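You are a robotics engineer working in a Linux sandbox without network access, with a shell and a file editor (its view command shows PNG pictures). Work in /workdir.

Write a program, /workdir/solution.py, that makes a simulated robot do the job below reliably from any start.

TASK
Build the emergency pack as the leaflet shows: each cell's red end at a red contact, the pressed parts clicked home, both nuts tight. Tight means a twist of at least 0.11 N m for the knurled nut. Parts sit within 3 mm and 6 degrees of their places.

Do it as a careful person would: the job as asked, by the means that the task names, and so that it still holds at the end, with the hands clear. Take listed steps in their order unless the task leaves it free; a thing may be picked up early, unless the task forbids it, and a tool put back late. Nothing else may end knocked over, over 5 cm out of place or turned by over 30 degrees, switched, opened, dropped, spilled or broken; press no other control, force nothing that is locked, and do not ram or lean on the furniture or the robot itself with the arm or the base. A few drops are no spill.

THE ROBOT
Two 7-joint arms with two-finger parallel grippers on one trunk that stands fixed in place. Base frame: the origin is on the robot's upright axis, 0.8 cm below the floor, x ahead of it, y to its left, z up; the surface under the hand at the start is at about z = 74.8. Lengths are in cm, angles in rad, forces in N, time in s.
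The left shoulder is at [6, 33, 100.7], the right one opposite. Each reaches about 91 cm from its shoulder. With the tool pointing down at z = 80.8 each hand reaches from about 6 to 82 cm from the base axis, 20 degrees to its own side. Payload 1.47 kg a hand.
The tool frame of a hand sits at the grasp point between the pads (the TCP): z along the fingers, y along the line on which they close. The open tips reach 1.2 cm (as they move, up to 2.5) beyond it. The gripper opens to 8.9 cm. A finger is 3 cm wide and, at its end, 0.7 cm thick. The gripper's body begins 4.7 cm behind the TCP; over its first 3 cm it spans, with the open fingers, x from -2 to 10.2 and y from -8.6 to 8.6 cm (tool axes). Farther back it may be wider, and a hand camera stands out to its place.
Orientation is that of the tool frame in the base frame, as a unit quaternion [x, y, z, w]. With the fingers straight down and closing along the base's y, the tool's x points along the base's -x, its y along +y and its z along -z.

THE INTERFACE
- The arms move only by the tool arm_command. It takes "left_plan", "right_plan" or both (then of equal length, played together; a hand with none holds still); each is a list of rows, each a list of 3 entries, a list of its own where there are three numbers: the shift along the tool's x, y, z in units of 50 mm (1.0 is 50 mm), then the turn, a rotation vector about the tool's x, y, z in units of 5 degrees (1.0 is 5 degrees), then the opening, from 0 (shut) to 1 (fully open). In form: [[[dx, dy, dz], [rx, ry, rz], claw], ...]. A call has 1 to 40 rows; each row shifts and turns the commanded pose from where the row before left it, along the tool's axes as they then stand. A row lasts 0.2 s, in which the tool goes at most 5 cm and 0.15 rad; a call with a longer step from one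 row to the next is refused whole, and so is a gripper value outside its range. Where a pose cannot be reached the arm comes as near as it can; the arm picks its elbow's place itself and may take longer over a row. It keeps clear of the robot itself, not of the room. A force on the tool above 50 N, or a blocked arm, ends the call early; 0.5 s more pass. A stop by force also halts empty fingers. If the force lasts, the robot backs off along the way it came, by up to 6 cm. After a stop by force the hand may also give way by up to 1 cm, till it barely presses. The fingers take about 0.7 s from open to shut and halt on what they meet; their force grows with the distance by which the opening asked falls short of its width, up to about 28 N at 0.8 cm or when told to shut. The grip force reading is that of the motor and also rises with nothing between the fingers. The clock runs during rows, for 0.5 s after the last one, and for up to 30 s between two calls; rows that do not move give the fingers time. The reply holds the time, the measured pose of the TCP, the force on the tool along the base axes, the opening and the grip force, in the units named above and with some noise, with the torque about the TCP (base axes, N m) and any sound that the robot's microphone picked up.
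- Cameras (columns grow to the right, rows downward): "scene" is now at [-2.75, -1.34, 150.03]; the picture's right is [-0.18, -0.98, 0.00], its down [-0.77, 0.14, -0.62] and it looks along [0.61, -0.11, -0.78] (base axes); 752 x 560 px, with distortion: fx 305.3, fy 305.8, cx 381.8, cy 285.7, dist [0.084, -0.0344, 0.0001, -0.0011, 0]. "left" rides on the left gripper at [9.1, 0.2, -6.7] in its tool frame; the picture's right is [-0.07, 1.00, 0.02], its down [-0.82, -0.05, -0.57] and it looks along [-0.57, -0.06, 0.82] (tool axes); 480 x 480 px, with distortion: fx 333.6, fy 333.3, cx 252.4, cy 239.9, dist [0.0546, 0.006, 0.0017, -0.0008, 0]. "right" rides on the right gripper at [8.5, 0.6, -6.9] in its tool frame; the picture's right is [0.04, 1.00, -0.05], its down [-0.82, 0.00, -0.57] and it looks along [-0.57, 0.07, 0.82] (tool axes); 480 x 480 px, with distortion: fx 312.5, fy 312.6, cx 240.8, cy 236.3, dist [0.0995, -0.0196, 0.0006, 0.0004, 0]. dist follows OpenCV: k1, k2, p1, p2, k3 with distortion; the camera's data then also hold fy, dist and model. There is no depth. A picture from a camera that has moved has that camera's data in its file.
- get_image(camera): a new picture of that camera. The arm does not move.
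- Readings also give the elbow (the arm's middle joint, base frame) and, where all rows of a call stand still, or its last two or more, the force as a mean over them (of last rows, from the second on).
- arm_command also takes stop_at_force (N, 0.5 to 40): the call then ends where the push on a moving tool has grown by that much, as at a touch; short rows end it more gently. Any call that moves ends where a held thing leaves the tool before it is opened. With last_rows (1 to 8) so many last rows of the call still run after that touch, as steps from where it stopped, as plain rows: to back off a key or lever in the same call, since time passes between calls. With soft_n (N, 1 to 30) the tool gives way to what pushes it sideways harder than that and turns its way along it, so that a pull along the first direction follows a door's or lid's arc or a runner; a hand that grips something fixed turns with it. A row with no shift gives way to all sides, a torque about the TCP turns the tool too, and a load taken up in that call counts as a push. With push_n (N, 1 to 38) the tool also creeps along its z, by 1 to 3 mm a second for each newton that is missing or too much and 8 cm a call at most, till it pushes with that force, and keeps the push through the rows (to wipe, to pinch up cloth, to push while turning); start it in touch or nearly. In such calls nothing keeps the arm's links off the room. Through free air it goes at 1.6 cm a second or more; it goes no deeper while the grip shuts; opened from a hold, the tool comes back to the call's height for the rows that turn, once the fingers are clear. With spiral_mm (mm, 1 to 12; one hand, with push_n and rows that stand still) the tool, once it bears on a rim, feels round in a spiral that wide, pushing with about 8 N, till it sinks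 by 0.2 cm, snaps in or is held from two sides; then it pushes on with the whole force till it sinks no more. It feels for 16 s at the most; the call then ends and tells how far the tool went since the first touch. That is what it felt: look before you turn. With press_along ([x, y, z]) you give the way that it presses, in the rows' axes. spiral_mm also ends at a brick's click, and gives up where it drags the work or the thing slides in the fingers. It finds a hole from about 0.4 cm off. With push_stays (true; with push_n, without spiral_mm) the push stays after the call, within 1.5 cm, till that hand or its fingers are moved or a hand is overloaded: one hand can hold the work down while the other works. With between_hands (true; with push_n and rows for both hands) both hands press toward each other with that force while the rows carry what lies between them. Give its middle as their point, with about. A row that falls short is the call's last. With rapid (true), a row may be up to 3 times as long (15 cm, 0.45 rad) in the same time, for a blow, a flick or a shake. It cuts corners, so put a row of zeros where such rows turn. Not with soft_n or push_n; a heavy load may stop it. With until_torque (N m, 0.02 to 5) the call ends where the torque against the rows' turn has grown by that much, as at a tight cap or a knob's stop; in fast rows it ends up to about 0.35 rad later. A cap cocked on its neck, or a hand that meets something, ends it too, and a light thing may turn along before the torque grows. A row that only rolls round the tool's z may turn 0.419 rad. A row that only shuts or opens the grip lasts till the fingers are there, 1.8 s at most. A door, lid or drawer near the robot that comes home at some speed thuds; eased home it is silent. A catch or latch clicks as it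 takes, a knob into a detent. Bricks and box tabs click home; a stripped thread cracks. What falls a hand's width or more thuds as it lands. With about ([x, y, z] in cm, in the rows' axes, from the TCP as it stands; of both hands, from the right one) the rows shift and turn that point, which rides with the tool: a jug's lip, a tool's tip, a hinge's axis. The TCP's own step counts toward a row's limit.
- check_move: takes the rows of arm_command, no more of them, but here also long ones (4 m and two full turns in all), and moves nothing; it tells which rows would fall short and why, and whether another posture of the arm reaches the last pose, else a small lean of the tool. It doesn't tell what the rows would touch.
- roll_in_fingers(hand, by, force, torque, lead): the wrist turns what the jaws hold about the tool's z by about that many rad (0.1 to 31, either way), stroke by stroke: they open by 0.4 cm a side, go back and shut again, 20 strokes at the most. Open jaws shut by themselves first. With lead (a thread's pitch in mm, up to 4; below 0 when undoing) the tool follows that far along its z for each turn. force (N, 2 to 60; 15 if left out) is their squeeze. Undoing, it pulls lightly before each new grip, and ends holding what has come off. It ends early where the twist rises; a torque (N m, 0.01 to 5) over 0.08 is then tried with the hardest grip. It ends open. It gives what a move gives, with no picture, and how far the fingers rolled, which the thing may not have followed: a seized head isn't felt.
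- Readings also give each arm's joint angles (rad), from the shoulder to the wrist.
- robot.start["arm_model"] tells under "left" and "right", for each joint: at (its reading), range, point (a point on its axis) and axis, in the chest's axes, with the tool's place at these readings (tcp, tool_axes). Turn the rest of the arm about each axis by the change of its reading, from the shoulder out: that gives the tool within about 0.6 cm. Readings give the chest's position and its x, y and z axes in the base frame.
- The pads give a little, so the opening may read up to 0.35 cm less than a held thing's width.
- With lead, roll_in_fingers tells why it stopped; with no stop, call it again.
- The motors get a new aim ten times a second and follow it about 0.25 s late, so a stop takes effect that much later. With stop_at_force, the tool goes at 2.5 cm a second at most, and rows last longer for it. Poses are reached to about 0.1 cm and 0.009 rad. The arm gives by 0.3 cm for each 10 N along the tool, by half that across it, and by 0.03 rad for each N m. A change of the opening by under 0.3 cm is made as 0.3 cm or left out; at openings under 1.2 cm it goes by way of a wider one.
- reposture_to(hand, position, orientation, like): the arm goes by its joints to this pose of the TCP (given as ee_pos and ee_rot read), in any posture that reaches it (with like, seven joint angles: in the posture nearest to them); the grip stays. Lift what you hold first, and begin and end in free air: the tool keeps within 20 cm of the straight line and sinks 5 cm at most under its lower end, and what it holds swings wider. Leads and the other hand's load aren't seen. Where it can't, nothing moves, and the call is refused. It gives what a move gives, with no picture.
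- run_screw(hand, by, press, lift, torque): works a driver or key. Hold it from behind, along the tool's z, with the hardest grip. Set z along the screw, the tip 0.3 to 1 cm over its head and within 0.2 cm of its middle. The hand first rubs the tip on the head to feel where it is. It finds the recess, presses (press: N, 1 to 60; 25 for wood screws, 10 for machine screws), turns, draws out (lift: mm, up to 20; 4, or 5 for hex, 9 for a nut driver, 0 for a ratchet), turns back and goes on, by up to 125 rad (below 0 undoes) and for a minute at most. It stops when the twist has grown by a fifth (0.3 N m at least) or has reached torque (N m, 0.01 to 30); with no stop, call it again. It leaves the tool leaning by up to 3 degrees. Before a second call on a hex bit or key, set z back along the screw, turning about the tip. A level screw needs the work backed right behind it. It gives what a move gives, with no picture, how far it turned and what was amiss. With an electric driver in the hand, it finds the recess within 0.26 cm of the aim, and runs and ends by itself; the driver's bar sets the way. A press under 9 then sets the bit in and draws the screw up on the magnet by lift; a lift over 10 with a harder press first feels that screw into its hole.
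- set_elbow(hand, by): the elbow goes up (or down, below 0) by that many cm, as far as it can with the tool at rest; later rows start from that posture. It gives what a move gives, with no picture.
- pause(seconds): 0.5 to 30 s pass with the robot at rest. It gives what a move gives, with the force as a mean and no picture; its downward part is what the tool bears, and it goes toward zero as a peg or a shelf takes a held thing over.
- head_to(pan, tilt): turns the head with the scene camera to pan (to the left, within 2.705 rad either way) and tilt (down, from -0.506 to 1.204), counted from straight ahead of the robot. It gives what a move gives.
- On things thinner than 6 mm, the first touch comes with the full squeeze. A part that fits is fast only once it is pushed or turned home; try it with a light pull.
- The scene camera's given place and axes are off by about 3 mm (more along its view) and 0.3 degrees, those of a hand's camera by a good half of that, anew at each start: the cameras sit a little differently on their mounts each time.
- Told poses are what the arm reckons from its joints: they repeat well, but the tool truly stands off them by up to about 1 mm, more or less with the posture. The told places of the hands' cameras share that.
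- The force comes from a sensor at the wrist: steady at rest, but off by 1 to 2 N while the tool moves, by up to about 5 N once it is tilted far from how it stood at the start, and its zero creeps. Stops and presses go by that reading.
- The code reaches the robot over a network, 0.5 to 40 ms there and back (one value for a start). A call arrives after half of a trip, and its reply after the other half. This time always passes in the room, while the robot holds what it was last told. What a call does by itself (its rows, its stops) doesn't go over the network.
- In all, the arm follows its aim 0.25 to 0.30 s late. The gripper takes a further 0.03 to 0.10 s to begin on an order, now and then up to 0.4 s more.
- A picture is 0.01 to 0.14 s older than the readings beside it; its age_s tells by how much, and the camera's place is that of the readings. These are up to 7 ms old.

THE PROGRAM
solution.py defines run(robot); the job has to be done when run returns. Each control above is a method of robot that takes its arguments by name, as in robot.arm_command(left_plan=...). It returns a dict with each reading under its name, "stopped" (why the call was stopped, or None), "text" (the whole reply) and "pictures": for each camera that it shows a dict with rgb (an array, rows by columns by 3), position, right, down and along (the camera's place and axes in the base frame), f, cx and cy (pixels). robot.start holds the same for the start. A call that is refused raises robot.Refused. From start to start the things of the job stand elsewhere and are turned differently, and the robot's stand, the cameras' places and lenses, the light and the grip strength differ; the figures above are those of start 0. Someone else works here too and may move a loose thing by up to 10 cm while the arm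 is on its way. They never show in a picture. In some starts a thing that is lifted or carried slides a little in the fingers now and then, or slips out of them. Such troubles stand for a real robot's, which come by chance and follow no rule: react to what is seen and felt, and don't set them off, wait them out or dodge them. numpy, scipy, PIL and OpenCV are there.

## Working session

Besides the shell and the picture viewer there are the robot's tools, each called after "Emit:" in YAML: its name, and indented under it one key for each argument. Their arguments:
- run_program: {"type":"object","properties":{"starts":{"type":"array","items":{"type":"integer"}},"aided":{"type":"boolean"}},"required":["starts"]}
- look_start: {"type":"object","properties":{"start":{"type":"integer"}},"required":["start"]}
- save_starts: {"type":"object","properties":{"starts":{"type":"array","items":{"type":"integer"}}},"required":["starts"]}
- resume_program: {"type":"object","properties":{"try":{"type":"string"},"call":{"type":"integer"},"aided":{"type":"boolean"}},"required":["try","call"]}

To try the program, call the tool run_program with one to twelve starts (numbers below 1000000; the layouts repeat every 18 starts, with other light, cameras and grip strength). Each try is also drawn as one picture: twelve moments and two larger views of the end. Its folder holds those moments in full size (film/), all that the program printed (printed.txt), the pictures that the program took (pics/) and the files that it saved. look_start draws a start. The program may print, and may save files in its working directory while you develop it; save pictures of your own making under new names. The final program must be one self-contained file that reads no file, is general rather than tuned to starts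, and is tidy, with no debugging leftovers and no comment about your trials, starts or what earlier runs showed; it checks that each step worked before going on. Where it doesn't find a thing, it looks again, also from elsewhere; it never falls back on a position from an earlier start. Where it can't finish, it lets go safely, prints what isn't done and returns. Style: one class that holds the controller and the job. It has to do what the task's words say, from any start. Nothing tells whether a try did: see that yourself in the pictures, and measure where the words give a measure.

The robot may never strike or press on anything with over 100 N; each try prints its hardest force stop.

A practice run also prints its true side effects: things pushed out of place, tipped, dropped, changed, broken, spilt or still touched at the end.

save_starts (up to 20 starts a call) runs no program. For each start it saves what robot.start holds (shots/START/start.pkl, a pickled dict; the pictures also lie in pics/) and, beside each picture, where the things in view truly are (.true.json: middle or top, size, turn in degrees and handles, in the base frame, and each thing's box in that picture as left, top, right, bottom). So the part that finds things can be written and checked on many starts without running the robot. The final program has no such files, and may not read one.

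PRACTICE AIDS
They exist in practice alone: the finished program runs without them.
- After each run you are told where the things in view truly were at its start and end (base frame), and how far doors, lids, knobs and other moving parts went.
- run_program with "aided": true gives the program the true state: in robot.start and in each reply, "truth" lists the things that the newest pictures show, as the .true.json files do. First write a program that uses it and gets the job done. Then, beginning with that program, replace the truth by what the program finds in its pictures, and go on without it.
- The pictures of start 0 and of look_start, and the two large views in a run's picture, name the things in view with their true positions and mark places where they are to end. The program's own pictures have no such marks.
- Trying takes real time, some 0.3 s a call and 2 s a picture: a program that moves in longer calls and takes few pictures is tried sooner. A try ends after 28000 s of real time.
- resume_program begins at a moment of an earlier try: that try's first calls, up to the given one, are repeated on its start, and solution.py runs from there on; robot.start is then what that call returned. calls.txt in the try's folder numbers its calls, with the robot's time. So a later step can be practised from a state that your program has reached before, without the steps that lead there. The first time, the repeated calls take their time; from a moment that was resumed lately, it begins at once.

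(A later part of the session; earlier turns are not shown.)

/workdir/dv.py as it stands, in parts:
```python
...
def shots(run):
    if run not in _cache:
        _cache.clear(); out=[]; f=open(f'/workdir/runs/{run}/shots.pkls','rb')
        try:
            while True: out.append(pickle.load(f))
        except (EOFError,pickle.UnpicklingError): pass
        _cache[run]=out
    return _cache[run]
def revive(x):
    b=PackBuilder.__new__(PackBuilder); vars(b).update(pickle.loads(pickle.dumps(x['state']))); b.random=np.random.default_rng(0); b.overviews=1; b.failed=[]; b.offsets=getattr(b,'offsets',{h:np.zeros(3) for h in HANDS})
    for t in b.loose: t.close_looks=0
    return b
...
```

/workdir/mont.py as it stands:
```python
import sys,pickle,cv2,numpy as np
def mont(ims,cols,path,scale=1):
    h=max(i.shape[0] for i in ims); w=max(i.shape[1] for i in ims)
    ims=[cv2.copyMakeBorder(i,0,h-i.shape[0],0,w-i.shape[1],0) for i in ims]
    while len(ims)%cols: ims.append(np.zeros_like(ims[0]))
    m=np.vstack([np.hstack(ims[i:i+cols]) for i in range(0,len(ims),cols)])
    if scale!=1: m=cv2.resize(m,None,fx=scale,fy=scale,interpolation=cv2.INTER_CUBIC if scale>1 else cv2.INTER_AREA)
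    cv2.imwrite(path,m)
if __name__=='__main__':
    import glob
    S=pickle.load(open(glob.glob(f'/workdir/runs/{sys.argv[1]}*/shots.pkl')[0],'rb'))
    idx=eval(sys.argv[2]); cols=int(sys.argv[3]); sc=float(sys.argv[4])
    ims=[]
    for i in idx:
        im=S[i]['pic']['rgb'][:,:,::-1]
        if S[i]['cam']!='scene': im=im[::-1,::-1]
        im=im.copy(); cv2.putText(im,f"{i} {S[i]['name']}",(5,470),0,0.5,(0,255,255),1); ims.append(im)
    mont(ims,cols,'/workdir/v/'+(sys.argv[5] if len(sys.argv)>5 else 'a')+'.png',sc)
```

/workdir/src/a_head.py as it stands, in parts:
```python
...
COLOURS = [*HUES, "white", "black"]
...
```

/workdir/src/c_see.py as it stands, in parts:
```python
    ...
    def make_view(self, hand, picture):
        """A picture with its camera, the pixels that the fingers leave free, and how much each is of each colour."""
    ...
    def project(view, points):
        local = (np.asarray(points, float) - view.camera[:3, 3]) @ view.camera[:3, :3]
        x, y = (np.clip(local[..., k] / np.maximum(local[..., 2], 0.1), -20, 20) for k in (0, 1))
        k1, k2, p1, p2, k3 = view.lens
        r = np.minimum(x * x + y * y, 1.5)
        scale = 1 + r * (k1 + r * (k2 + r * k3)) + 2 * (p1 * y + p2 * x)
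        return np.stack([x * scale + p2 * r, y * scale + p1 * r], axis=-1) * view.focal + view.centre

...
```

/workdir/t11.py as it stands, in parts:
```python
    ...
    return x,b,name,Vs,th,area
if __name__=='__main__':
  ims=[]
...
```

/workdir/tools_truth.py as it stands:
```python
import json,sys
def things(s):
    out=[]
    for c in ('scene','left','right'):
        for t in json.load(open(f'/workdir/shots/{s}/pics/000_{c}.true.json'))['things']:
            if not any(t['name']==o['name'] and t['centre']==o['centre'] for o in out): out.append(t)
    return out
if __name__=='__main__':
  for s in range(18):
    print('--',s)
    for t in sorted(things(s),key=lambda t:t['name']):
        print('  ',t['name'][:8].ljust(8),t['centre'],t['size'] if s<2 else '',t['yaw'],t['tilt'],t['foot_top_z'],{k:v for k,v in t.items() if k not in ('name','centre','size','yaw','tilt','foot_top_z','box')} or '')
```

```bash
cd /workdir && export OMP_NUM_THREADS=1; (timeout 570 python3 t2.py "range(0,18,2)" > /tmp/a.txt 2>&1 & timeout 570 python3 t2.py "range(1,18,2)" > /tmp/b.txt 2>&1; wait); cut -c1-150 /tmp/a.txt /tmp/b.txt; grep -h " table " runs/02[01]*/log.txt | cut -c1-120
```

```text
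0 4s True fuse:R(0,-10)R cell:L(0,0)R
2 6s True fuse:L[11,11t](0,-10)L main:L[11t,11t](0,45)L lamp:R(0,0)R
4 6s True fuse:L(0,-10)L main:R(0,0)L lamp:R(0,-10)R hood:L(0,22)R
6 6s True fuse:L[11,11t](0,-10)L main:L[11t,11t](38,-22)L hood:L(0,-10)L cove:R(0,10)L nut:R(8,0)L
8 7s True fuse:L[11,11t](0,-10)L cell:L(0,-22)R cell:L(0,0)R lamp:Rn hood:L(0,-10)L butt:R(15,-10)R nut:R(38,0)L
10 6s True boar:R(0,0)L fuse:R(0,0)L(0,-10)L cell:L[11t,11](0,22)L lamp:R(0,-10)R nut:R(38,-22)L
12 4s True fuse:L(0,62)L cell:L(0,0)R cell:L(0,10)R
14 4s True fuse:L[11,11t](0,-10)L[11t,11] lamp:R(15,-22)R nut:R(45,0)L
16 5s True fuse:Rn(0,-10)L main:R(0,0)L lamp:R(0,-22)R nut:L(30,-10)L
1 6s True fuse:L[11,11t](0,-10)L cell:L(22,54)R main:R(0,0)L lamp:R(0,22)R cove:R(0,0)L
3 6s True boar:L(0,22)L fuse:L[11,11t](0,-10)L cell:L(0,45)L main:R(0,0)L lamp:L(0,0)R butt:R(8,0)L nut:L(22,22)L
5 7s True fuse:R[11,11t](0,-10)R cell:L(0,0)R lamp:R(0,-22)R butt:L(8,-22)R nut:R(22,0)L
7 4s True fuse:R(0,-10)L main:R(0,0)L
9 5s True fuse:R(0,22)R(0,-10)L main:R(0,0)L lamp:L(0,22)R nut:R(8,0)L
11 6s True fuse:R[11,11t](0,-10)L cell:L(0,0)R main:R(38,62)L lamp:L(0,0)R cove:R(0,0)L nut:R(22,0)L
13 4s True fuse:L[11,11t](0,-10)R cell:L(0,0)R main:R(0,0)L
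15 4s True fuse:L(0,-10)L main:L(0,22)L
17 7s True fuse:L(0,-10)L cell:L(0,0)R main:R(0,0)L lamp:L(0,0)R cove:R(0,0)L nut:R(8,-10)L nut:R(0,-10)R
42/10 t69 table 73.41 [73.4] [-0.    0.01  0.02]
42/10 t67 table 73.10 [73.1] [0.01 0.08 0.01]
42/10 t66 table 73.36 [73.3] [-0.03  0.01  0.03]
42/10 t67 table 73.20 [73.2] [-0.   -0.05 -0.05]
42/10 t66 table 73.70 [73.6] [0.07 0.02 0.14]
41/10 t68 table 73.23 [73.3] [-0.02 -0.   -0.08]
41/10 t68 table 74.08 [74.1] [-0.09 -0.04  0.02]
41/10 t61 table 74.43 [74.4] [ 0.04 -0.01  0.02]
42/10 t66 table 74.82 [74.8] [-0.02 -0.03 -0.07]
40/10 t66 table 74.70 [74.7] [-0.01  0.02 -0.03]
41/10 t69 table 74.17 [74.0] [ 0.12 -0.03  0.12]
42/10 t66 table 73.22 [73.2] [-0.    0.02 -0.  ]
41/10 t65 table 74.75 [74.8] [-0.01 -0.04  0.05]
42/10 t70 table 73.62 [73.6] [-0.   -0.01 -0.01]
43/10 t72 table 74.63 [74.6] [-0.01 -0.03 -0.04]
41/10 t68 table 74.71 [74.7] [0.01 0.04 0.01]
42/10 t69 table 74.71 [74.6] [-0.05  0.01  0.03]
41/10 t64 table 73.70 [73.7] [ 0.01 -0.03 -0.01]
41/10 t66 table 73.71 [73.5] [0.   0.06 0.11]
42/10 t68 table 74.27 [74.2] [-0.04  0.03 -0.01]
41/10 t66 table 73.59 [73.5] [-0.06  0.07 -0.05]
42/10 t64 table 74.87 [74.8] [-0.    0.02  0.  ]
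43/10 t67 table 73.51 [73.5] [-0.01  0.01 -0.  ]
42/10 t68 table 74.15 [74.1] [0.04 0.   0.07]
```

Emit:
run_program:
  starts: [52,53,54,55,56,57,58,59,60,61,62,63]

```text
start 52: the program ran to its end; ended at 1320 s after 663 calls; force stops 0; side effects: none; picture: runs/023_start52/film.png
truly, at the start (base frame, cm): end cover middle [46.0, -17.3, 76.0], turned 49.0 degrees; end cover middle [67.8, -20.1, 76.0], turned -90.0 degrees; charger board middle [73.3, 18.2, 75.6], turned -107.0 degrees; plug-in fuse middle [65.5, -14.6, 75.3], turned 6.0 degrees; battery cell middle [52.7, 52.0, 75.7], turned 96.0 degrees; battery cell middle [67.0, 53.8, 75.7], turned -6.0 degrees; mains terminal middle [75.7, -22.5, 75.5], turned 44.0 degrees; lamp terminal middle [76.4, -1.4, 75.5], turned 60.0 degrees; long hood middle [38.4, 33.0, 76.6], turned -146.0 degrees; test button middle [69.0, 27.8, 75.4], turned 167.0 degrees; knurled nut middle [77.1, 6.1, 75.9], turned -79.0 degrees; knurled nut middle [47.3, -0.6, 75.9], turned -77.0 degrees; pack chassis middle [59.9, 9.2, 77.4], turned -85.0 degrees
truly, at the end (base frame, cm): end cover middle [58.6, 23.0, 77.1], turned 95.0 degrees; end cover middle [61.0, -4.7, 77.1], turned -85.0 degrees; long hood middle [59.8, 9.1, 77.8], turned -85.0 degrees; test button middle [59.8, 9.1, 79.5], turned 146.0 degrees; knurled nut middle [58.5, 24.0, 79.4], turned -24.0 degrees; knurled nut middle [61.2, -5.7, 79.4], turned -112.0 degrees
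mains terminal: it slipped out of the fingers
nut: it slipped out of the fingers
The pack is built.

start 53: the program ran to its end; ended at 1701 s after 909 calls; force stops 0; side effects: none; picture: runs/023_start53/film.png
truly, at the start (base frame, cm): end cover middle [47.5, -31.8, 74.2], turned 59.0 degrees; end cover middle [70.4, -29.6, 74.2], turned 112.0 degrees; charger board middle [42.5, 7.7, 73.9], turned -148.0 degrees; plug-in fuse middle [43.3, 15.6, 73.5], turned 2.0 degrees; battery cell middle [49.8, 44.5, 73.9], turned -125.0 degrees; battery cell middle [68.1, 41.2, 74.3], turned -76.0 degrees; mains terminal middle [52.7, -27.6, 73.8], turned 123.0 degrees; lamp terminal middle [53.0, 33.3, 73.8], turned -96.0 degrees; long hood middle [74.3, 14.7, 74.9], turned -78.0 degrees; test button middle [45.5, -1.2, 73.6], turned 57.0 degrees; knurled nut middle [78.0, -8.5, 74.1], turned 25.0 degrees; knurled nut middle [80.2, -28.6, 74.1], turned -53.0 degrees; pack chassis middle [63.5, 0.7, 75.6], turned -83.0 degrees
truly, at the end (base frame, cm): end cover middle [65.1, -13.2, 75.3], turned -84.0 degrees; end cover middle [61.8, 14.4, 75.3], turned 97.0 degrees; long hood middle [63.5, 0.6, 76.0], turned -83.0 degrees; test button middle [63.5, 0.6, 77.7], turned 103.0 degrees; knurled nut middle [61.8, 15.4, 77.6], turned 54.0 degrees; knurled nut middle [65.2, -14.2, 77.6], turned -92.0 degrees
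board: it slid in the fingers
board: it slipped out of the fingers
board: no hand can take it where it lies
board: no hand can take it where it lies
board: no hand can take it where it lies
lamp terminal: it is not where it was seen
hood: it slipped out of the fingers
cover: it slid in the fingers
cover: it slid in the fingers
cover: it slid in the fingers
The pack is built.

start 54: the program ran to its end; ended at 1555 s after 800 calls; force stops 0; side effects: none; picture: runs/023_start54/film.png
truly, at the start (base frame, cm): end cover middle [36.6, -40.0, 74.2], turned 171.0 degrees; end cover middle [49.8, 28.3, 74.2], turned -6.0 degrees; charger board middle [48.9, -27.2, 73.8], turned -105.0 degrees; plug-in fuse middle [64.1, -24.9, 73.5], turned 14.0 degrees; battery cell middle [64.0, 28.4, 74.4], turned 6.0 degrees; battery cell middle [75.6, 28.3, 73.9], turned 1.0 degrees; mains terminal middle [51.6, 17.6, 73.7], turned -76.0 degrees; lamp terminal middle [49.6, -6.0, 73.7], turned -167.0 degrees; long hood middle [70.7, 3.3, 74.8], turned 83.0 degrees; test button middle [57.7, -44.7, 73.6], turned -125.0 degrees; knurled nut middle [75.0, -37.0, 74.1], turned -26.0 degrees; knurled nut middle [49.1, -13.7, 74.1], turned 131.0 degrees; pack chassis middle [58.8, -6.9, 75.6], turned -91.0 degrees; leaflet middle [90.4, -4.7, 86.3], turned -96.0 degrees
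truly, at the end (base frame, cm): end cover middle [58.8, -20.8, 75.3], turned -91.0 degrees; end cover middle [59.0, 7.0, 75.3], turned 90.0 degrees; long hood middle [58.8, -6.9, 76.0], turned 90.0 degrees; test button middle [58.8, -6.9, 77.7], turned -52.0 degrees; knurled nut middle [58.7, -21.8, 77.6], turned -57.0 degrees; knurled nut middle [59.0, 8.0, 77.6], turned 151.0 degrees
fuse: it does not find its way into its seat
fuse: it does not find its way into its seat
mains terminal: it slipped out of the fingers
The pack is built.

start 55: the program ran to its end; ended at 1298 s after 691 calls; force stops 0; side effects: none; picture: runs/023_start55/film.png
truly, at the start (base frame, cm): end cover middle [57.5, -24.3, 75.7], turned 59.0 degrees; end cover middle [69.1, -32.7, 75.7], turned 102.0 degrees; charger board middle [59.6, 31.1, 75.3], turned 153.0 degrees; plug-in fuse middle [65.9, 28.1, 75.0], turned -124.0 degrees; battery cell middle [69.2, 38.8, 75.9], turned -67.0 degrees; battery cell middle [90.7, 31.2, 75.4], turned 33.0 degrees; mains terminal middle [75.4, -13.9, 75.3], turned -123.0 degrees; lamp terminal middle [75.7, -5.0, 75.3], turned 99.0 degrees; long hood middle [73.7, 12.4, 76.4], turned -94.0 degrees; test button middle [52.4, 3.0, 75.1], turned 132.0 degrees; knurled nut middle [35.6, -14.4, 75.6], turned -132.0 degrees; knurled nut middle [72.3, -21.3, 75.6], turned -176.0 degrees; pack chassis middle [62.9, 4.0, 77.1], turned -95.0 degrees
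truly, at the end (base frame, cm): end cover middle [64.0, 17.8, 76.8], turned 85.0 degrees; end cover middle [61.6, -9.9, 76.8], turned -95.0 degrees; long hood middle [62.8, 4.0, 77.5], turned -95.0 degrees; test button middle [62.8, 4.0, 79.2], turned 106.0 degrees; knurled nut middle [64.1, 18.8, 79.1], turned -66.0 degrees; knurled nut middle [61.5, -10.8, 79.1], turned 178.0 degrees
fuse: it is not where it was seen
cover: it slipped out of the fingers
The pack is built.

start 56: the program ran to its end; ended at 1204 s after 611 calls; force stops 0; side effects: none; picture: runs/023_start56/film.png
truly, at the start (base frame, cm): end cover middle [45.8, -31.8, 74.3], turned 88.0 degrees; end cover middle [50.6, -8.8, 74.3], turned 122.0 degrees; charger board middle [45.3, 33.3, 74.0], turned 166.0 degrees; plug-in fuse middle [73.3, 26.1, 73.6], turned -128.0 degrees; battery cell middle [68.7, 33.3, 74.0], turned 68.0 degrees; battery cell middle [75.2, 34.4, 74.0], turned -112.0 degrees; mains terminal middle [88.2, 36.7, 73.9], turned -34.0 degrees; lamp terminal middle [72.6, -8.6, 73.9], turned 21.0 degrees; long hood middle [70.9, 8.3, 75.0], turned -78.0 degrees; test button middle [46.6, 5.0, 73.7], turned 120.0 degrees; knurled nut middle [52.3, 12.6, 74.2], turned -38.0 degrees; knurled nut middle [66.2, -13.7, 74.2], turned -26.0 degrees; pack chassis middle [61.4, 9.7, 75.7], turned -91.0 degrees
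truly, at the end (base frame, cm): end cover middle [61.4, -4.2, 75.4], turned -91.0 degrees; end cover middle [61.6, 23.7, 75.4], turned 89.0 degrees; long hood middle [61.4, 9.7, 76.1], turned -91.0 degrees; test button middle [61.4, 9.7, 77.9], turned 128.0 degrees; knurled nut middle [61.6, 24.6, 77.7], turned -31.0 degrees; knurled nut middle [61.3, -5.2, 77.7], turned -11.0 degrees
cover: it slid in the fingers
cover: it slid in the fingers
The pack is built.

start 57: the program ran to its end; ended at 1241 s after 637 calls; force stops 0; side effects: none; picture: runs/023_start57/film.png
truly, at the start (base frame, cm): end cover middle [57.7, -9.6, 75.1], turned 48.0 degrees; end cover middle [54.6, 7.8, 75.1], turned 87.0 degrees; charger board middle [82.6, 31.9, 74.8], turned -89.0 degrees; plug-in fuse middle [71.9, 36.3, 74.4], turned -152.0 degrees; battery cell middle [66.7, 34.0, 74.8], turned -176.0 degrees; battery cell middle [88.2, 41.0, 74.8], turned 49.0 degrees; mains terminal middle [70.8, -24.2, 74.7], turned -28.0 degrees; lamp terminal middle [66.0, 54.9, 74.7], turned -44.0 degrees; long hood middle [56.3, 26.5, 75.8], turned -82.0 degrees; test button middle [68.4, -12.7, 74.5], turned -26.0 degrees; knurled nut middle [79.9, 7.4, 75.0], turned 90.0 degrees; knurled nut middle [74.5, -14.5, 75.0], turned 107.0 degrees; dusting brush middle [50.8, 86.8, 78.5], turned -90.0 degrees; polish bottle middle [38.1, 93.7, 78.4], turned -84.0 degrees
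truly, at the end (base frame, cm): end cover middle [68.7, -2.2, 76.2], turned -85.0 degrees; end cover middle [65.9, 25.5, 76.2], turned 96.0 degrees; long hood middle [67.3, 11.7, 76.9], turned -84.0 degrees; test button middle [67.3, 11.7, 78.6], turned 20.0 degrees; knurled nut middle [65.8, 26.5, 78.5], turned 38.0 degrees; knurled nut middle [68.8, -3.2, 78.5], turned 102.0 degrees
The pack is built.

start 58: the program ran to its end; ended at 1598 s after 830 calls; force stops 0; side effects: none; picture: runs/023_start58/film.png
truly, at the start (base frame, cm): end cover middle [46.2, 4.3, 75.0], turned -88.0 degrees; end cover middle [66.6, 21.7, 75.0], turned 35.0 degrees; charger board middle [60.8, 33.4, 74.9], turned 167.0 degrees; plug-in fuse middle [47.7, 16.7, 74.3], turned -76.0 degrees; battery cell middle [68.1, -31.8, 74.7], turned 132.0 degrees; battery cell middle [74.0, 46.6, 74.7], turned 172.0 degrees; mains terminal middle [75.1, -16.7, 74.6], turned 43.0 degrees; lamp terminal middle [66.6, -13.9, 74.6], turned 35.0 degrees; long hood middle [75.2, 1.8, 75.7], turned 95.0 degrees; test button middle [73.8, 18.2, 74.4], turned 148.0 degrees; knurled nut middle [47.9, -18.1, 74.9], turned 70.0 degrees; knurled nut middle [64.8, -26.5, 74.9], turned -110.0 degrees; pack chassis middle [60.7, -1.7, 76.4], turned -90.0 degrees
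truly, at the end (base frame, cm): end cover middle [60.5, 12.1, 76.1], turned 90.0 degrees; end cover middle [60.7, -15.6, 76.1], turned -90.0 degrees; long hood middle [60.6, -1.7, 76.8], turned 90.0 degrees; test button middle [60.6, -1.7, 78.5], turned 158.0 degrees; knurled nut middle [60.6, 13.2, 78.4], turned 98.0 degrees; knurled nut middle [60.7, -16.6, 78.4], turned -141.0 degrees
board: it slipped out of the fingers
cell: it slipped out of the fingers
hood: it slipped out of the fingers
cover: it slipped out of the fingers
cover: it slipped out of the fingers
The pack is built.

start 59: the program ran to its end; ended at 1108 s after 564 calls; force stops 0; side effects: none; picture: runs/023_start59/film.png
truly, at the start (base frame, cm): end cover middle [49.3, -11.7, 74.9], turned -95.0 degrees; end cover middle [62.0, -33.4, 74.9], turned -126.0 degrees; charger board middle [47.8, 26.3, 74.6], turned 136.0 degrees; plug-in fuse middle [67.8, -21.6, 74.2], turned 36.0 degrees; battery cell middle [55.4, 34.6, 74.6], turned -142.0 degrees; battery cell middle [65.1, 32.4, 74.6], turned 118.0 degrees; mains terminal middle [75.8, 30.3, 74.5], turned 84.0 degrees; lamp terminal middle [82.9, -23.0, 74.5], turned -63.0 degrees; long hood middle [70.6, 11.2, 75.6], turned -92.0 degrees; test button middle [81.0, 24.2, 74.3], turned -79.0 degrees; knurled nut middle [76.0, -3.2, 74.8], turned 59.0 degrees; knurled nut middle [72.6, -17.7, 74.8], turned -6.0 degrees; pack chassis middle [63.1, 5.6, 76.3], turned -95.0 degrees
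truly, at the end (base frame, cm): end cover middle [64.3, 19.4, 76.0], turned 85.0 degrees; end cover middle [61.9, -8.3, 76.0], turned -95.0 degrees; long hood middle [63.1, 5.6, 76.7], turned -95.0 degrees; test button middle [63.1, 5.6, 78.5], turned -134.0 degrees; knurled nut middle [64.4, 20.4, 78.3], turned 123.0 degrees; knurled nut middle [61.7, -9.3, 78.3], turned -15.0 degrees
The pack is built.

start 60: the program ran to its end; ended at 1160 s after 609 calls; force stops 0; side effects: none; picture: runs/023_start60/film.png
truly, at the start (base frame, cm): end cover middle [52.0, -8.8, 76.0], turned 78.0 degrees; end cover middle [74.7, -3.9, 76.0], turned 171.0 degrees; charger board middle [46.4, 23.2, 75.7], turned 29.0 degrees; plug-in fuse middle [60.9, 52.6, 75.3], turned -97.0 degrees; battery cell middle [75.4, 50.7, 75.7], turned 43.0 degrees; battery cell middle [67.5, 31.0, 75.8], turned -57.0 degrees; mains terminal middle [85.1, 39.8, 75.6], turned -75.0 degrees; lamp terminal middle [47.2, -0.8, 75.6], turned -89.0 degrees; long hood middle [75.6, 14.2, 76.7], turned -86.0 degrees; test button middle [48.5, -26.8, 75.4], turned 48.0 degrees; knurled nut middle [71.2, -17.8, 75.9], turned -174.0 degrees; knurled nut middle [72.9, -24.1, 75.9], turned 45.0 degrees; pack chassis middle [63.3, 4.9, 77.4], turned -87.0 degrees
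truly, at the end (base frame, cm): end cover middle [64.2, -9.0, 77.1], turned -87.0 degrees; end cover middle [62.4, 18.7, 77.1], turned 94.0 degrees; long hood middle [63.3, 4.8, 77.8], turned -86.0 degrees; test button middle [63.3, 4.8, 79.6], turned 8.0 degrees; knurled nut middle [62.4, 19.7, 79.4], turned -175.0 degrees; knurled nut middle [64.2, -10.0, 79.4], turned 35.0 degrees
fuse: the fingers did not close on it
The pack is built.

start 61: the program ran to its end; ended at 1262 s after 666 calls; force stops 0; side effects: none; picture: runs/023_start61/film.png
truly, at the start (base frame, cm): end cover middle [56.3, 33.6, 75.2], turned -51.0 degrees; end cover middle [62.8, -36.3, 75.2], turned -118.0 degrees; charger board middle [73.2, -29.6, 74.8], turned 33.0 degrees; plug-in fuse middle [42.2, -31.0, 74.5], turned -62.0 degrees; battery cell middle [53.2, 20.6, 74.9], turned 46.0 degrees; battery cell middle [68.5, 32.9, 75.4], turned 92.0 degrees; mains terminal middle [73.6, -17.8, 74.7], turned -1.0 degrees; lamp terminal middle [43.1, 16.9, 74.7], turned 117.0 degrees; long hood middle [70.4, 9.0, 75.8], turned 93.0 degrees; test button middle [43.9, -15.5, 74.6], turned 167.0 degrees; knurled nut middle [69.5, 24.2, 75.1], turned -125.0 degrees; knurled nut middle [71.4, -9.6, 75.1], turned 55.0 degrees; pack chassis middle [60.6, -2.0, 76.6], turned -88.0 degrees; leaflet middle [90.3, -6.6, 87.2], turned -78.0 degrees
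truly, at the end (base frame, cm): end cover middle [59.9, 11.8, 76.3], turned 93.0 degrees; end cover middle [61.3, -15.9, 76.3], turned -88.0 degrees; long hood middle [60.6, -2.0, 76.9], turned 93.0 degrees; test button middle [60.6, -2.0, 78.7], turned -176.0 degrees; knurled nut middle [59.9, 12.9, 78.6], turned -148.0 degrees; knurled nut middle [61.3, -16.9, 78.6], turned -2.0 degrees
board: it slipped out of the fingers
cell: it slipped out of the fingers
cover: it slipped out of the fingers
The pack is built.

start 62: the program ran to its end; ended at 1455 s after 785 calls; force stops 0; side effects: none; picture: runs/023_start62/film.png
truly, at the start (base frame, cm): end cover middle [51.5, -19.0, 75.3], turned -68.0 degrees; end cover middle [65.1, -41.5, 75.3], turned -48.0 degrees; charger board middle [52.0, 12.8, 75.0], turned 120.0 degrees; plug-in fuse middle [70.4, 38.0, 74.6], turned 86.0 degrees; battery cell middle [64.6, 26.4, 75.0], turned -72.0 degrees; battery cell middle [84.6, 30.0, 75.0], turned -80.0 degrees; mains terminal middle [55.9, 31.5, 74.9], turned 92.0 degrees; lamp terminal middle [67.9, -32.6, 74.9], turned -176.0 degrees; long hood middle [73.8, 7.2, 76.0], turned -81.0 degrees; test button middle [76.5, -10.9, 74.7], turned -101.0 degrees; knurled nut middle [73.9, -14.8, 75.2], turned 123.0 degrees; knurled nut middle [69.9, -29.1, 75.2], turned 36.0 degrees; pack chassis middle [64.2, -2.7, 76.7], turned -92.0 degrees
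truly, at the end (base frame, cm): end cover middle [64.7, 11.1, 76.4], turned 87.0 degrees; end cover middle [63.6, -16.7, 76.4], turned -92.0 degrees; long hood middle [64.1, -2.8, 77.1], turned -92.0 degrees; test button middle [64.1, -2.8, 78.8], turned -124.0 degrees; knurled nut middle [64.7, 12.1, 78.7], turned -107.0 degrees; knurled nut middle [63.6, -17.7, 78.7], turned 38.0 degrees
cell: it slipped out of the fingers
mains terminal: it slipped out of the fingers
nut: it slipped out of the fingers
The pack is built.

start 63: the program ran to its end; ended at 849 s after 441 calls; force stops 0; side effects: none; picture: runs/023_start63/film.png
truly, at the start (base frame, cm): end cover middle [76.6, -26.6, 75.3], turned -83.0 degrees; end cover middle [48.4, 28.6, 75.3], turned 77.0 degrees; charger board middle [48.0, 0.8, 74.9], turned 145.0 degrees; plug-in fuse middle [77.7, -9.5, 74.6], turned 51.0 degrees; battery cell middle [48.9, 38.7, 75.0], turned 153.0 degrees; battery cell middle [70.4, 58.8, 75.0], turned -172.0 degrees; mains terminal middle [69.2, -11.6, 74.9], turned -29.0 degrees; lamp terminal middle [78.0, 16.4, 74.9], turned 68.0 degrees; long hood middle [47.6, 9.5, 76.0], turned 38.0 degrees; test button middle [53.7, 33.0, 74.7], turned -81.0 degrees; knurled nut middle [55.5, -22.1, 75.2], turned -163.0 degrees; knurled nut middle [69.4, -21.8, 75.2], turned -179.0 degrees; pack chassis middle [64.2, 10.5, 76.7], turned -90.0 degrees
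truly, at the end (base frame, cm): end cover middle [76.6, -26.6, 75.3], turned -83.0 degrees; end cover middle [48.4, 28.6, 75.3], turned 77.0 degrees; charger board middle [64.2, 17.8, 76.3], turned -90.0 degrees; plug-in fuse middle [48.4, -2.0, 74.9], turned -60.0 degrees; battery cell middle [48.9, 38.7, 75.0], turned 153.0 degrees; battery cell middle [70.4, 58.8, 75.0], turned -172.0 degrees; mains terminal middle [69.2, -11.6, 74.9], turned -29.0 degrees; lamp terminal middle [78.0, 16.4, 74.9], turned 68.0 degrees; long hood middle [47.6, 9.5, 76.0], turned 38.0 degrees; test button middle [53.7, 33.0, 74.7], turned -81.0 degrees; knurled nut middle [55.5, -22.1, 75.2], turned -163.0 degrees; knurled nut middle [69.4, -21.8, 75.2], turned -179.0 degrees
fuse: it is not where it was seen
fuse: no hand can take it where it lies
fuse: no hand can take it where it lies
fuse: it is not to be seen on the bench
fuse: no hand can take it where it lies
fuse: no hand can take it where it lies
fuse: it is not to be seen on the bench
fuse: it is not to be seen on the bench
fuse: it is not to be seen on the bench
fuse: it is not where it was seen
fuse: it is not to be seen on the bench
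fuse: it is not to be seen on the bench
Stopped: the fuse could not be mounted. Not done: fuse, cell, cell, mains terminal, lamp terminal, hood, button, cover, cover, nut, nut.
```

```bash
cd /workdir; cp -r src src_023; python3 sm.py 023 | cut -c1-200 | head -150
```

```text
023_start52 S iL:boa+23 iR(0,-10)iL:fus+21 iL:cel+12 iL:cel+10 iR(0,0)!S iL(0,-10)iL:mai+24 iR(0,-22)iR:lam+21 iL:hoo+15 iL:but+21 iL:cov3 iR:cov iL(37,-10)iL!S iL(0,-10)iL:nut2 iR:nut 663/109 t1320 e
      42/10 t68 table 74.83 [] [-0.02 0. -0.01]
      235/38 t375 OFF right (26.57,-34.96,3.60 yaw 46.0 tilt 0.3) [0.16 1.05 -0.04 0.85 0.04 1.24 2.51]
      553/89 t851 OFF left (-0.01,0.02,0.86 yaw 0.3 tilt 0.3) [0.53 0.17 0.15 2.29 -0.04 0.68 -2.38]
023_start53 S iL!S !S !S !S iL:boa+26 iL(0,-10)iL:fus+14 iL:cel+11 iiL(0,-10)iR:cel+12 iR(0,0)iL:mai+27 iL(0,0)i!S iR:lam+22 iL!S iL:hoo+20 iL:but+19 iR(0,-10)iL:cov3 iR!iR!iR!iR:cov iR(0,-10)iL:nut i
      42/10 t66 table 73.03 [] [0.02 0.01 -0.02]
      64/15 t110 held board second [-0.05 0. -0.06] [0. -1.8 -0.1] sup 0.80 no truth
      64/15 t110 TROUBLE board it slid in the fingers
      65/15 t111 | stopped in row 3 (left hand): the held thing left the tool; the commanded pose is now the measured one [-0.2 0. 0.2] w 0.0 z 83.90
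      90/21 t143 TROUBLE board no hand can take it where it lies
      115/27 t204 TROUBLE board no hand can take it where it lies
      139/33 t262 TROUBLE board no hand can take it where it lies
      374/73 t634 inspect mains terminal left (50.03,5.21,73.04 yaw 149.9 tilt 0.0) d 0.0 sc [0.68] no truth
      434/81 t718 inspect lamp terminal right (38.40,0.63,73.03 yaw 30.0 tilt 0.0) d 0.0 sc [-0.56] no truth
      434/81 t718 TROUBLE lamp terminal it is not where it was seen
      512/96 t831 | stopped in row 5 (left hand): the held thing left the tool; the commanded pose is now the measured one [0.4 0.4 0.3] w 0.0 z 80.50
      695/127 t1092 held cover second [0.07 -0.01 0.09] [0. 0.8 0. ] sup 0.65 no truth
      695/127 t1092 TROUBLE cover it slid in the fingers
      721/132 t1131 held cover second [0.02 -0. 0.03] [-0.1 0.8 0. ] sup 0.23 no truth
023_start54 S iR:boa+20 iR(0,-10)iR:fus31!iR:fus31!iR:fus+12 iL:cel3+10 iL(0,0)iR:cel+13 iL!S iL:mai+29 iR:lam+21 iL:hoo+17 iR:but2+13 iL:cov iR:cov2 iL:nut iR:nut2 800/105 t1555 end 12 real 1648
      42/10 t68 table 72.97 [] [0. -0.12 0. ]
      48/12 t94 inspect board right (48.89,-27.27,72.97 yaw -105.0 tilt 0.0) d 0.6 sc [0.69] no truth
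      60/15 t113 held board second [-0.04 -0. -0.05] [0. -2.2 0. ] sup 0.53 no truth
      109/21 t189 held fuse first [-0.07 -0. -0.07] [0. 3.9 -0. ] sup 0.37 no truth
      209/23 t367 TROUBLE fuse it does not find its way into its seat
      326/28 t564 TROUBLE fuse it does not find its way into its seat
      391/39 t657 held cell second [-0.05 -0. -0.05] [-0. 1.5 -0. ] sup 0.52 no truth
      488/51 t800 OFF left (0.01,0.05,-0.83 yaw -0.3 tilt 0.2) [0.26 0.26 0.06 2.19 -0.03 0.7 -0.97]
023_start55 S iL:boa+24 i!S iL(0,-10)iL:fus+18 iL:cel+12 iL(0,54)iR:cel+10 iR(0,0)iL:mai+27 iR(0,10)iR:lam+23 iL:hoo+22 iL:but+13 iR(0,0)!S iL(0,-10)iR(0,-10)iL:cov iR:cov3 iL:nut iR:nut 691/110 t1298
      42/10 t68 table 74.52 [] [-0.02 -0.01 0. ]
      89/18 t148 inspect fuse left (66.43,28.70,75.00 yaw -123.9 tilt 90.0) d 0.0 sc [-0.5] no truth
      89/18 t148 TROUBLE fuse it is not where it was seen
      479/76 t701 | stopped in row 6 (right hand): the held thing left the tool; the commanded pose is now the measured one [0.4 -0.4 -0.6] w 2.02 z 85.43
023_start56 S iL:boa+29 iL(0,-10)iL:fus+24 iiiiL:cel+11 iL:cel+12 iL(0,45)iL:mai+25 iR(0,0)iR:lam+25 iL:hoo+22 iL:but+27 iL!iL:cov iR!iR:cov iL:nut iR:nut 611/104 t1204 end 12 real 1357
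      42/10 t67 table 73.15 [] [-0. -0.03 0. ]
      177/32 t280 inspect cell left (75.26,34.47,73.15 yaw -111.5 tilt 0.0) d 0.0 sc [-0.83] no truth
      222/41 t341 held cell second [0.06 0. 0.06] [0. -0.1 0. ] sup 0.67 no truth
      453/75 t671 held cover second [0.14 -0.02 0.15] [0. 1.4 -0.1] sup 0.67 no truth
      453/75 t671 TROUBLE cover it slid in the fingers
      511/86 t760 held cover second [0.09 0.04 0.09] [0. 0.4 0.1] sup 0.14 no truth
      511/86 t760 TROUBLE cover it slid in the fingers
023_start57 S iL(0,22)iL:boa+15 iiL(0,-10)iL:fus+13 iL(0,45)iL:cel2+10 iL:cel+10 iR(0,0)iL:mai+18 iL(0,0)iR:lam+25 iL:hoo+23 iR(37,0)iL:but+13 iL:cov iR:cov3 iL(22,22)iL:nut2 iR:nut 637/98 t1241 end 1
      42/10 t67 table 73.93 [] [0.03 0.08 0.01]
      555/84 t824 OFF left (0.06,-0.05,-0.36 yaw -0.0 tilt 0.2) [0.21 0.91 0. 1.11 0.38 0.91 -1.08]
023_start58 S iL(0,0)iL!S iL:boa+21 iL(0,-10)iL:fus+22 iL!S iL:cel+11 iR:cel+12 iR(0,0)iL:mai+24 iiR(0,-10)iR:lam+27 iL(0,22)!S iiL(0,-22)iL:hoo+17 iL:but+21 iL!S iL(0,-10)!S iL:cov2 iR(0,-10)iL(0,-10
      42/10 t67 table 73.87 [] [-0.04 -0.01 -0.05]
      78/15 t148 | stopped in row 3 (left hand): the held thing left the tool; the commanded pose is now the measured one [0.1 -0.1 0.1] w 0.0 z 82.82
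      164/31 t283 inspect fuse left (47.54,-4.83,73.87 yaw 29.9 tilt 0.0) d 0.3 sc [0.66] no truth
      206/38 t343 | stopped in row 4 (left hand): the held thing left the tool; the commanded pose is now the measured one [0. -0.1 0. ] w 0.0 z 84.82
      436/76 t686 | stopped in row 1 (left hand): the held thing left the tool; the commanded pose is now the measured one [0. 0.5 -0.1] w 0.0 z 82.04
      572/101 t887 | stopped in row 8 (left hand): the held thing left the tool; the commanded pose is now the measured one [0.1 0.5 0.1] w 0.0 z 84.83
      615/109 t960 | heard: thud / stopped in row 3 (left hand): the held thing left the tool; the commanded pose is now the measured one [0. 0.4 0.1] w 0.0 z 91.62
023_start59 S iL:boa+24 iR(0,-10)iL:fus+22 iL:cel+12 iL:cel+11 iL:mai+25 iR(0,22)iR:lam+18 iL:hoo+22 iiL(22,-10)iL:but+24 iL:cov iR:cov iR(30,-10)iL:nut3 iR:nut 564/92 t1108 end 12 real 1264
      42/10 t66 table 73.79 [] [0.01 0. 0.05]
023_start60 S iL:boa+15 iL(0,-10)!iiL(0,-10)iL:fus+12 iL:cel+10 iL:cel+11 iL(37,-22)iiL:mai+28 iR:lam+19 iL(0,-10)iL:hoo+18 iR:but+28 iR(0,10)iL:cov iR:cov iR(0,0)iL:nut iR:nut6 609/98 t1160 end 12 re
      42/10 t62 table 74.87 [] [0.02 -0. 0.07]
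      88/18 t143 TROUBLE fuse the fingers did not close on it
023_start61 S iR!S iR:boa+27 iR(0,-10)iL:fus+22 iL:cel2+10 iR!S iR:cel+12 iR(0,0)iL:mai+23 iR:lam+12 iL:hoo+18 iL:but+15 iL!S iL(0,-10)iL:cov3 iR:cov iL:nut2 iiR:nut3 666/117 t1262 end 12 real 1420
      42/10 t70 table 73.98 [] [-0.01 0.04 -0.08]
      55/13 t107 | stopped in row 6 (right hand): the held thing left the tool; the commanded pose is now the measured one [0. 0.1 0. ] w 0.0 z 84.89
      235/42 t360 | stopped in row 1 (right hand): the held thing left the tool; the commanded pose is now the measured one [0.1 -0.2 -0.5] w 0.0 z 85.36
      471/83 t689 | stopped in row 4 (left hand): the held thing left the tool; the commanded pose is now the measured one [0.2 0.3 0.3] w 0.92 z 84.88
023_start62 S iL:boa+17 iL(0,-10)iL:fus+10 iL(0,-22)!S iL:cel+11 iR:cel+11 iL!S iL(0,-10)iL:mai+27 iR:lam+19 iL(0,10)iL:hoo+17 iiR(22,-10)iiR:but3+13 iL:cov iR:cov3 iR(0,0)iL!S iR(15,-10)iiR(0,-10)iL:
      43/10 t68 table 74.11 [] [0.04 -0.05 0.07]
      154/26 t246 | stopped in row 6 (left hand): the held thing left the tool; the commanded pose is now the measured one [0.5 -0.2 -0.3] w 1.76 z 85.16
      270/47 t410 OFF left (0.04,-0.46,2.26 yaw 0.1 tilt 0.2) [-0.03 0.28 0.06 2.11 -0.02 0.74 -1.5 ]
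      640/104 t940 OFF left (0.07,0.00,0.69 yaw 0.1 tilt 0.1) [0.63 0.33 0.05 2.09 -0.02 0.73 -1.26]
      677/112 t994 inspect nut right (48.25,-2.79,76.28 yaw 88.7 tilt 180.0) d 0.3 sc [0.64] no truth
023_start63 S iL:boa9+21 iR(0,22)iR(0,-10)i!S !S !S S !S !S S S S i!S S 441/90 t848 end 1 real 1402
      41/10 t69 table 74.17 [] [-0.07 0.1 -0.05]
      156/22 t265 inspect fuse left (48.18,-1.68,74.17 yaw 120.0 tilt 0.0) d 0.0 sc [-0.57] no truth
      156/22 t265 TROUBLE fuse it is not where it was seen
      183/28 t302 TROUBLE fuse no hand can take it where it lies
      208/34 t364 TROUBLE fuse no hand can take it where it lies
      257/46 t470 TROUBLE fuse no hand can take it where it lies
      281/52 t529 TROUBLE fuse no hand can take it where it lies
      386/78 t750 inspect fuse left (64.35,0.60,75.76 yaw 129.9 tilt 90.0) d 0.0 sc [-0.43] no truth
      386/78 t750 TROUBLE fuse it is not where it was seen
```

```bash
cd /workdir && cut -c1-250 runs/023_start63/log.txt | head -40
```

```text
32/8 t54   pack left moved (-0.09,0.16,0.04 yaw -0.0 tilt 0.0) sup 0.85
41/10 t69   pack right moved (-0.21,-0.14,-0.10 yaw 0.1 tilt 0.0) sup 0.82
41/10 t69 table 74.17 [] [-0.07  0.1  -0.05]
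41/10 t69 parts hood0.76[48.  9.] cover0.96[48. 28.] cover0.91[ 76. -27.] board0.81[48.  1.] cell0.90[70. 58.] cell0.76[49. 39.] mains0.90[ 69. -12.] fuse0.55[ 77. -10.] butto0.94[54. 33.] lamp 0.93[78. 16.] nut0.94[ 69. -22.] nut0.92[ 55. -22.]
51/12 t104  inspect board left (47.95,0.74,74.17 yaw 144.9 tilt 0.0) d 0.3 sc [0.85] no truth
54/12 t111  take left mount gape 1.8 w 2.21/2.20 g 28.5 off [ 0.02  0.   -0.01] [ 1.98 -0.02  0.67  0.06]
55/13 t111   held board first [-0.03  0.01 -0.03] [-0.1  0.3  0.1] sup 0.55 no truth
62/15 t121   pack left moved (0.12,0.06,0.01 yaw -0.1 tilt 0.0) sup 0.72
62/15 t121   held board second [-0. -0.  0.] [-0.1  0.2  0.1] sup 0.59 no truth
88/15 t159   insert board [0.77 0.77 0.79 0.76 0.74 0.78 0.78 0.76 0.12]
97/15 t170    | heard: snap [-1.4  0.  21.1] w 2.21 z 78.56
98/15 t171   press click peak [-1.4  0.  21.1] z [ 0.07  0.05 -0.03 -0.01] end [-0.3  2.4  0.7] n 11
101/16 t174  seat board (-0.01,0.05,-0.01 yaw 0.1 tilt 0.0) sup 0.89 no truth
112/18 t190  inspect fuse right (77.09,-10.08,74.66 yaw 50.5 tilt 90.0) d 0.3 sc [0.87] no truth
115/18 t197  take right move [ 0. 22.  0.  0.] roll 0 to (47.54,-5.04,74.66 yaw 30.0 tilt 90.0) gape 1.8 w 1.47/1.47 g 27.7 off [ 0.06  0.   -0.09] [ 0.81 -0.38  0.99  1.28]
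124/18 t213    touch 0.80 above aim [ 0.5  0.3 -0.5]
133/20 t224  inspect fuse right (47.60,-5.15,74.66 yaw 29.9 tilt 90.0) d 0.1 sc [0.78] no truth
136/20 t232  take right move [ 90. -10.   0.   0.] roll 90 to (48.29,-1.87,74.32 yaw 120.0 tilt 18.0) gape 1.8 w 2.00/1.98 g 27.6 off [ 0.01 -0.   -0.06] [ 1.84 -0.01  0.91  0.07]
144/20 t247    touch 0.74 above aim [ 0.9 -0.5 -1.2]
156/22 t265  inspect fuse left (48.18,-1.68,74.17 yaw 120.0 tilt 0.0) d 0.0 sc [-0.57] no truth
156/22 t265 TROUBLE fuse it is not where it was seen
183/28 t302 parts hood0.82[48.  9.] cover0.96[48. 28.] cover0.93[ 76. -27.] cell0.90[70. 58.] cell0.71[49. 39.] mains0.90[ 69. -12.] fuse0.40[64.  2.] butto0.94[54. 33.] lamp 0.92[78. 16.] nut0.93[ 69. -22.] nut0.89[ 55. -22.]
183/28 t302 TROUBLE fuse no hand can take it where it lies
208/34 t364 parts hood0.77[47.  9.] cover0.92[48. 28.] cover0.94[ 76. -27.] cell0.88[70. 58.] cell0.76[49. 39.] mains0.88[ 69. -12.] fuse0.43[64.  2.] butto0.96[54. 33.] lamp 0.93[78. 16.] nut0.95[ 69. -22.] nut0.92[ 55. -22.]
208/34 t364 TROUBLE fuse no hand can take it where it lies
232/40 t424 parts hood0.79[47.  9.] cover0.93[48. 28.] cover0.93[ 76. -27.] cell0.89[70. 58.] cell0.75[49. 39.] mains0.92[ 69. -12.] butto0.95[54. 33.] lamp 0.94[78. 16.] nut0.94[ 69. -22.] nut0.90[ 55. -22.]
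257/46 t470 parts hood0.78[48.  9.] cover0.93[48. 28.] cover0.92[ 76. -27.] cell0.84[70. 58.] cell0.78[49. 38.] mains0.89[ 69. -12.] fuse0.47[65.  1.] butto0.96[54. 33.] lamp 0.93[78. 16.] nut0.93[ 69. -22.] nut0.93[ 55. -22.]
257/46 t470 TROUBLE fuse no hand can take it where it lies
281/52 t529 parts hood0.78[47.  9.] cover0.94[48. 28.] cover0.90[ 76. -27.] cell0.88[70. 59.] cell0.78[49. 39.] mains0.90[ 69. -12.] fuse0.44[65.  1.] butto0.96[54. 33.] lamp 0.95[78. 16.] nut0.93[ 69. -22.] nut0.93[ 55. -22.]
281/52 t529 TROUBLE fuse no hand can take it where it lies
305/58 t588 parts hood0.81[47.  9.] cover0.94[48. 28.] cover0.93[ 76. -27.] cell0.88[70. 59.] cell0.74[49. 38.] mains0.90[ 69. -12.] butto0.94[54. 33.] lamp 0.94[78. 16.] nut0.92[ 69. -22.] nut0.88[ 55. -22.]
329/64 t631 parts hood0.78[48.  9.] cover0.95[48. 28.] cover0.93[ 76. -27.] cell0.87[70. 58.] cell0.74[49. 39.] mains0.92[ 69. -12.] butto0.95[54. 33.] lamp 0.91[78. 16.] nut0.91[ 69. -22.] nut0.88[ 55. -22.]
354/70 t679 parts hood0.77[47.  9.] cover0.95[48. 28.] cover0.92[ 76. -27.] cell0.87[70. 58.] cell0.76[49. 39.] mains0.91[ 69. -12.] butto0.96[54. 33.] lamp 0.91[78. 16.] nut0.94[ 69. -22.] nut0.91[ 55. -22.]
378/76 t725 parts hood0.78[48.  9.] cover0.94[48. 28.] cover0.93[ 76. -27.] cell0.91[70. 58.] cell0.77[49. 39.] mains0.91[ 69. -12.] fuse0.41[64.  1.] butto0.92[54. 33.] lamp 0.94[78. 16.] nut0.86[ 69. -22.] nut0.89[ 55. -22.]
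386/78 t750  inspect fuse left (64.35,0.60,75.76 yaw 129.9 tilt 90.0) d 0.0 sc [-0.43] no truth
386/78 t750 TROUBLE fuse it is not where it was seen
413/84 t786 parts hood0.79[47.  9.] cover0.95[48. 28.] cover0.91[ 76. -27.] cell0.89[70. 59.] cell0.76[49. 39.] mains0.88[ 69. -12.] butto0.94[54. 33.] lamp 0.91[78. 16.] nut0.94[ 69. -22.] nut0.88[ 55. -22.]
437/90 t828 parts hood0.79[47.  9.] cover0.94[48. 28.] cover0.92[ 76. -27.] cell0.91[70. 59.] cell0.73[49. 39.] mains0.90[ 69. -12.] butto0.91[54. 33.] lamp 0.94[78. 16.] nut0.92[ 69. -22.] nut0.87[ 55. -22.]
441/90 t848 end 1 real 1402
```

```bash
cd /workdir && cat > t20.py <<'E'
# crop of a shot round a 3D point with colour maps
from dv import *
def crop(run,i,P,r=45,ch=('red',)):
    x=shots(run)[i]; b=revive(x)
    if i<6: b.arms=revive(shots(run)[10]).arms
    V=b.make_view(x['hand'],x['pic']); u=b.project(V,P).astype(int); u=np.clip(u,r,480-r); sl=np.s_[u[1]-r:u[1]+r,u[0]-r:u[0]+r]
    g=b.arms[x['hand']].gains
    ims=[x['pic']['rgb'][sl][:,:,::-1],np.clip(V.image*g,0,255).astype(np.uint8)[sl][:,:,::-1]]+[np.dstack([(V.colours[sl][:,:,COLOURS.index(c)]*255).astype(np.uint8)]*3) for c in ch]
    return [cv2.resize(np.ascontiguousarray(m),(240,240),interpolation=cv2.INTER_NEAREST) for m in ims],V,g,u
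if __name__=='__main__':
    ims=[]
    for i,P in ((17,(77.1,-10.1,74.7)),(19,(47.6,-5.1,74.7)),(20,(48.4,-2,74.9)),(21,(48.4,-2,74.9))):
        m,V,g,u=crop('023_start63',i,P,ch=('red','purple')); ims+=m; print(i,V.hand,g,V.image[u[1],u[0]],V.image[u[1],u[0]]*g)
    mont(ims,4,'/workdir/v/a.png',1)
E
OMP_NUM_THREADS=1 python3 t20.py
```

```text
17 right [0.81 0.8  0.85] [134.21  64.45  45.84] [109.16  51.53  39.1 ]
19 right [0.81 0.8  0.85] [170.35  71.38  44.66] [138.55  57.07  38.1 ]
20 left [0.92 0.99 0.97] [221.66  92.01  57.96] [203.06  90.67  56.38]
21 left [0.92 0.99 0.97] [123.19  42.78  18.24] [112.85  42.16  17.74]
```

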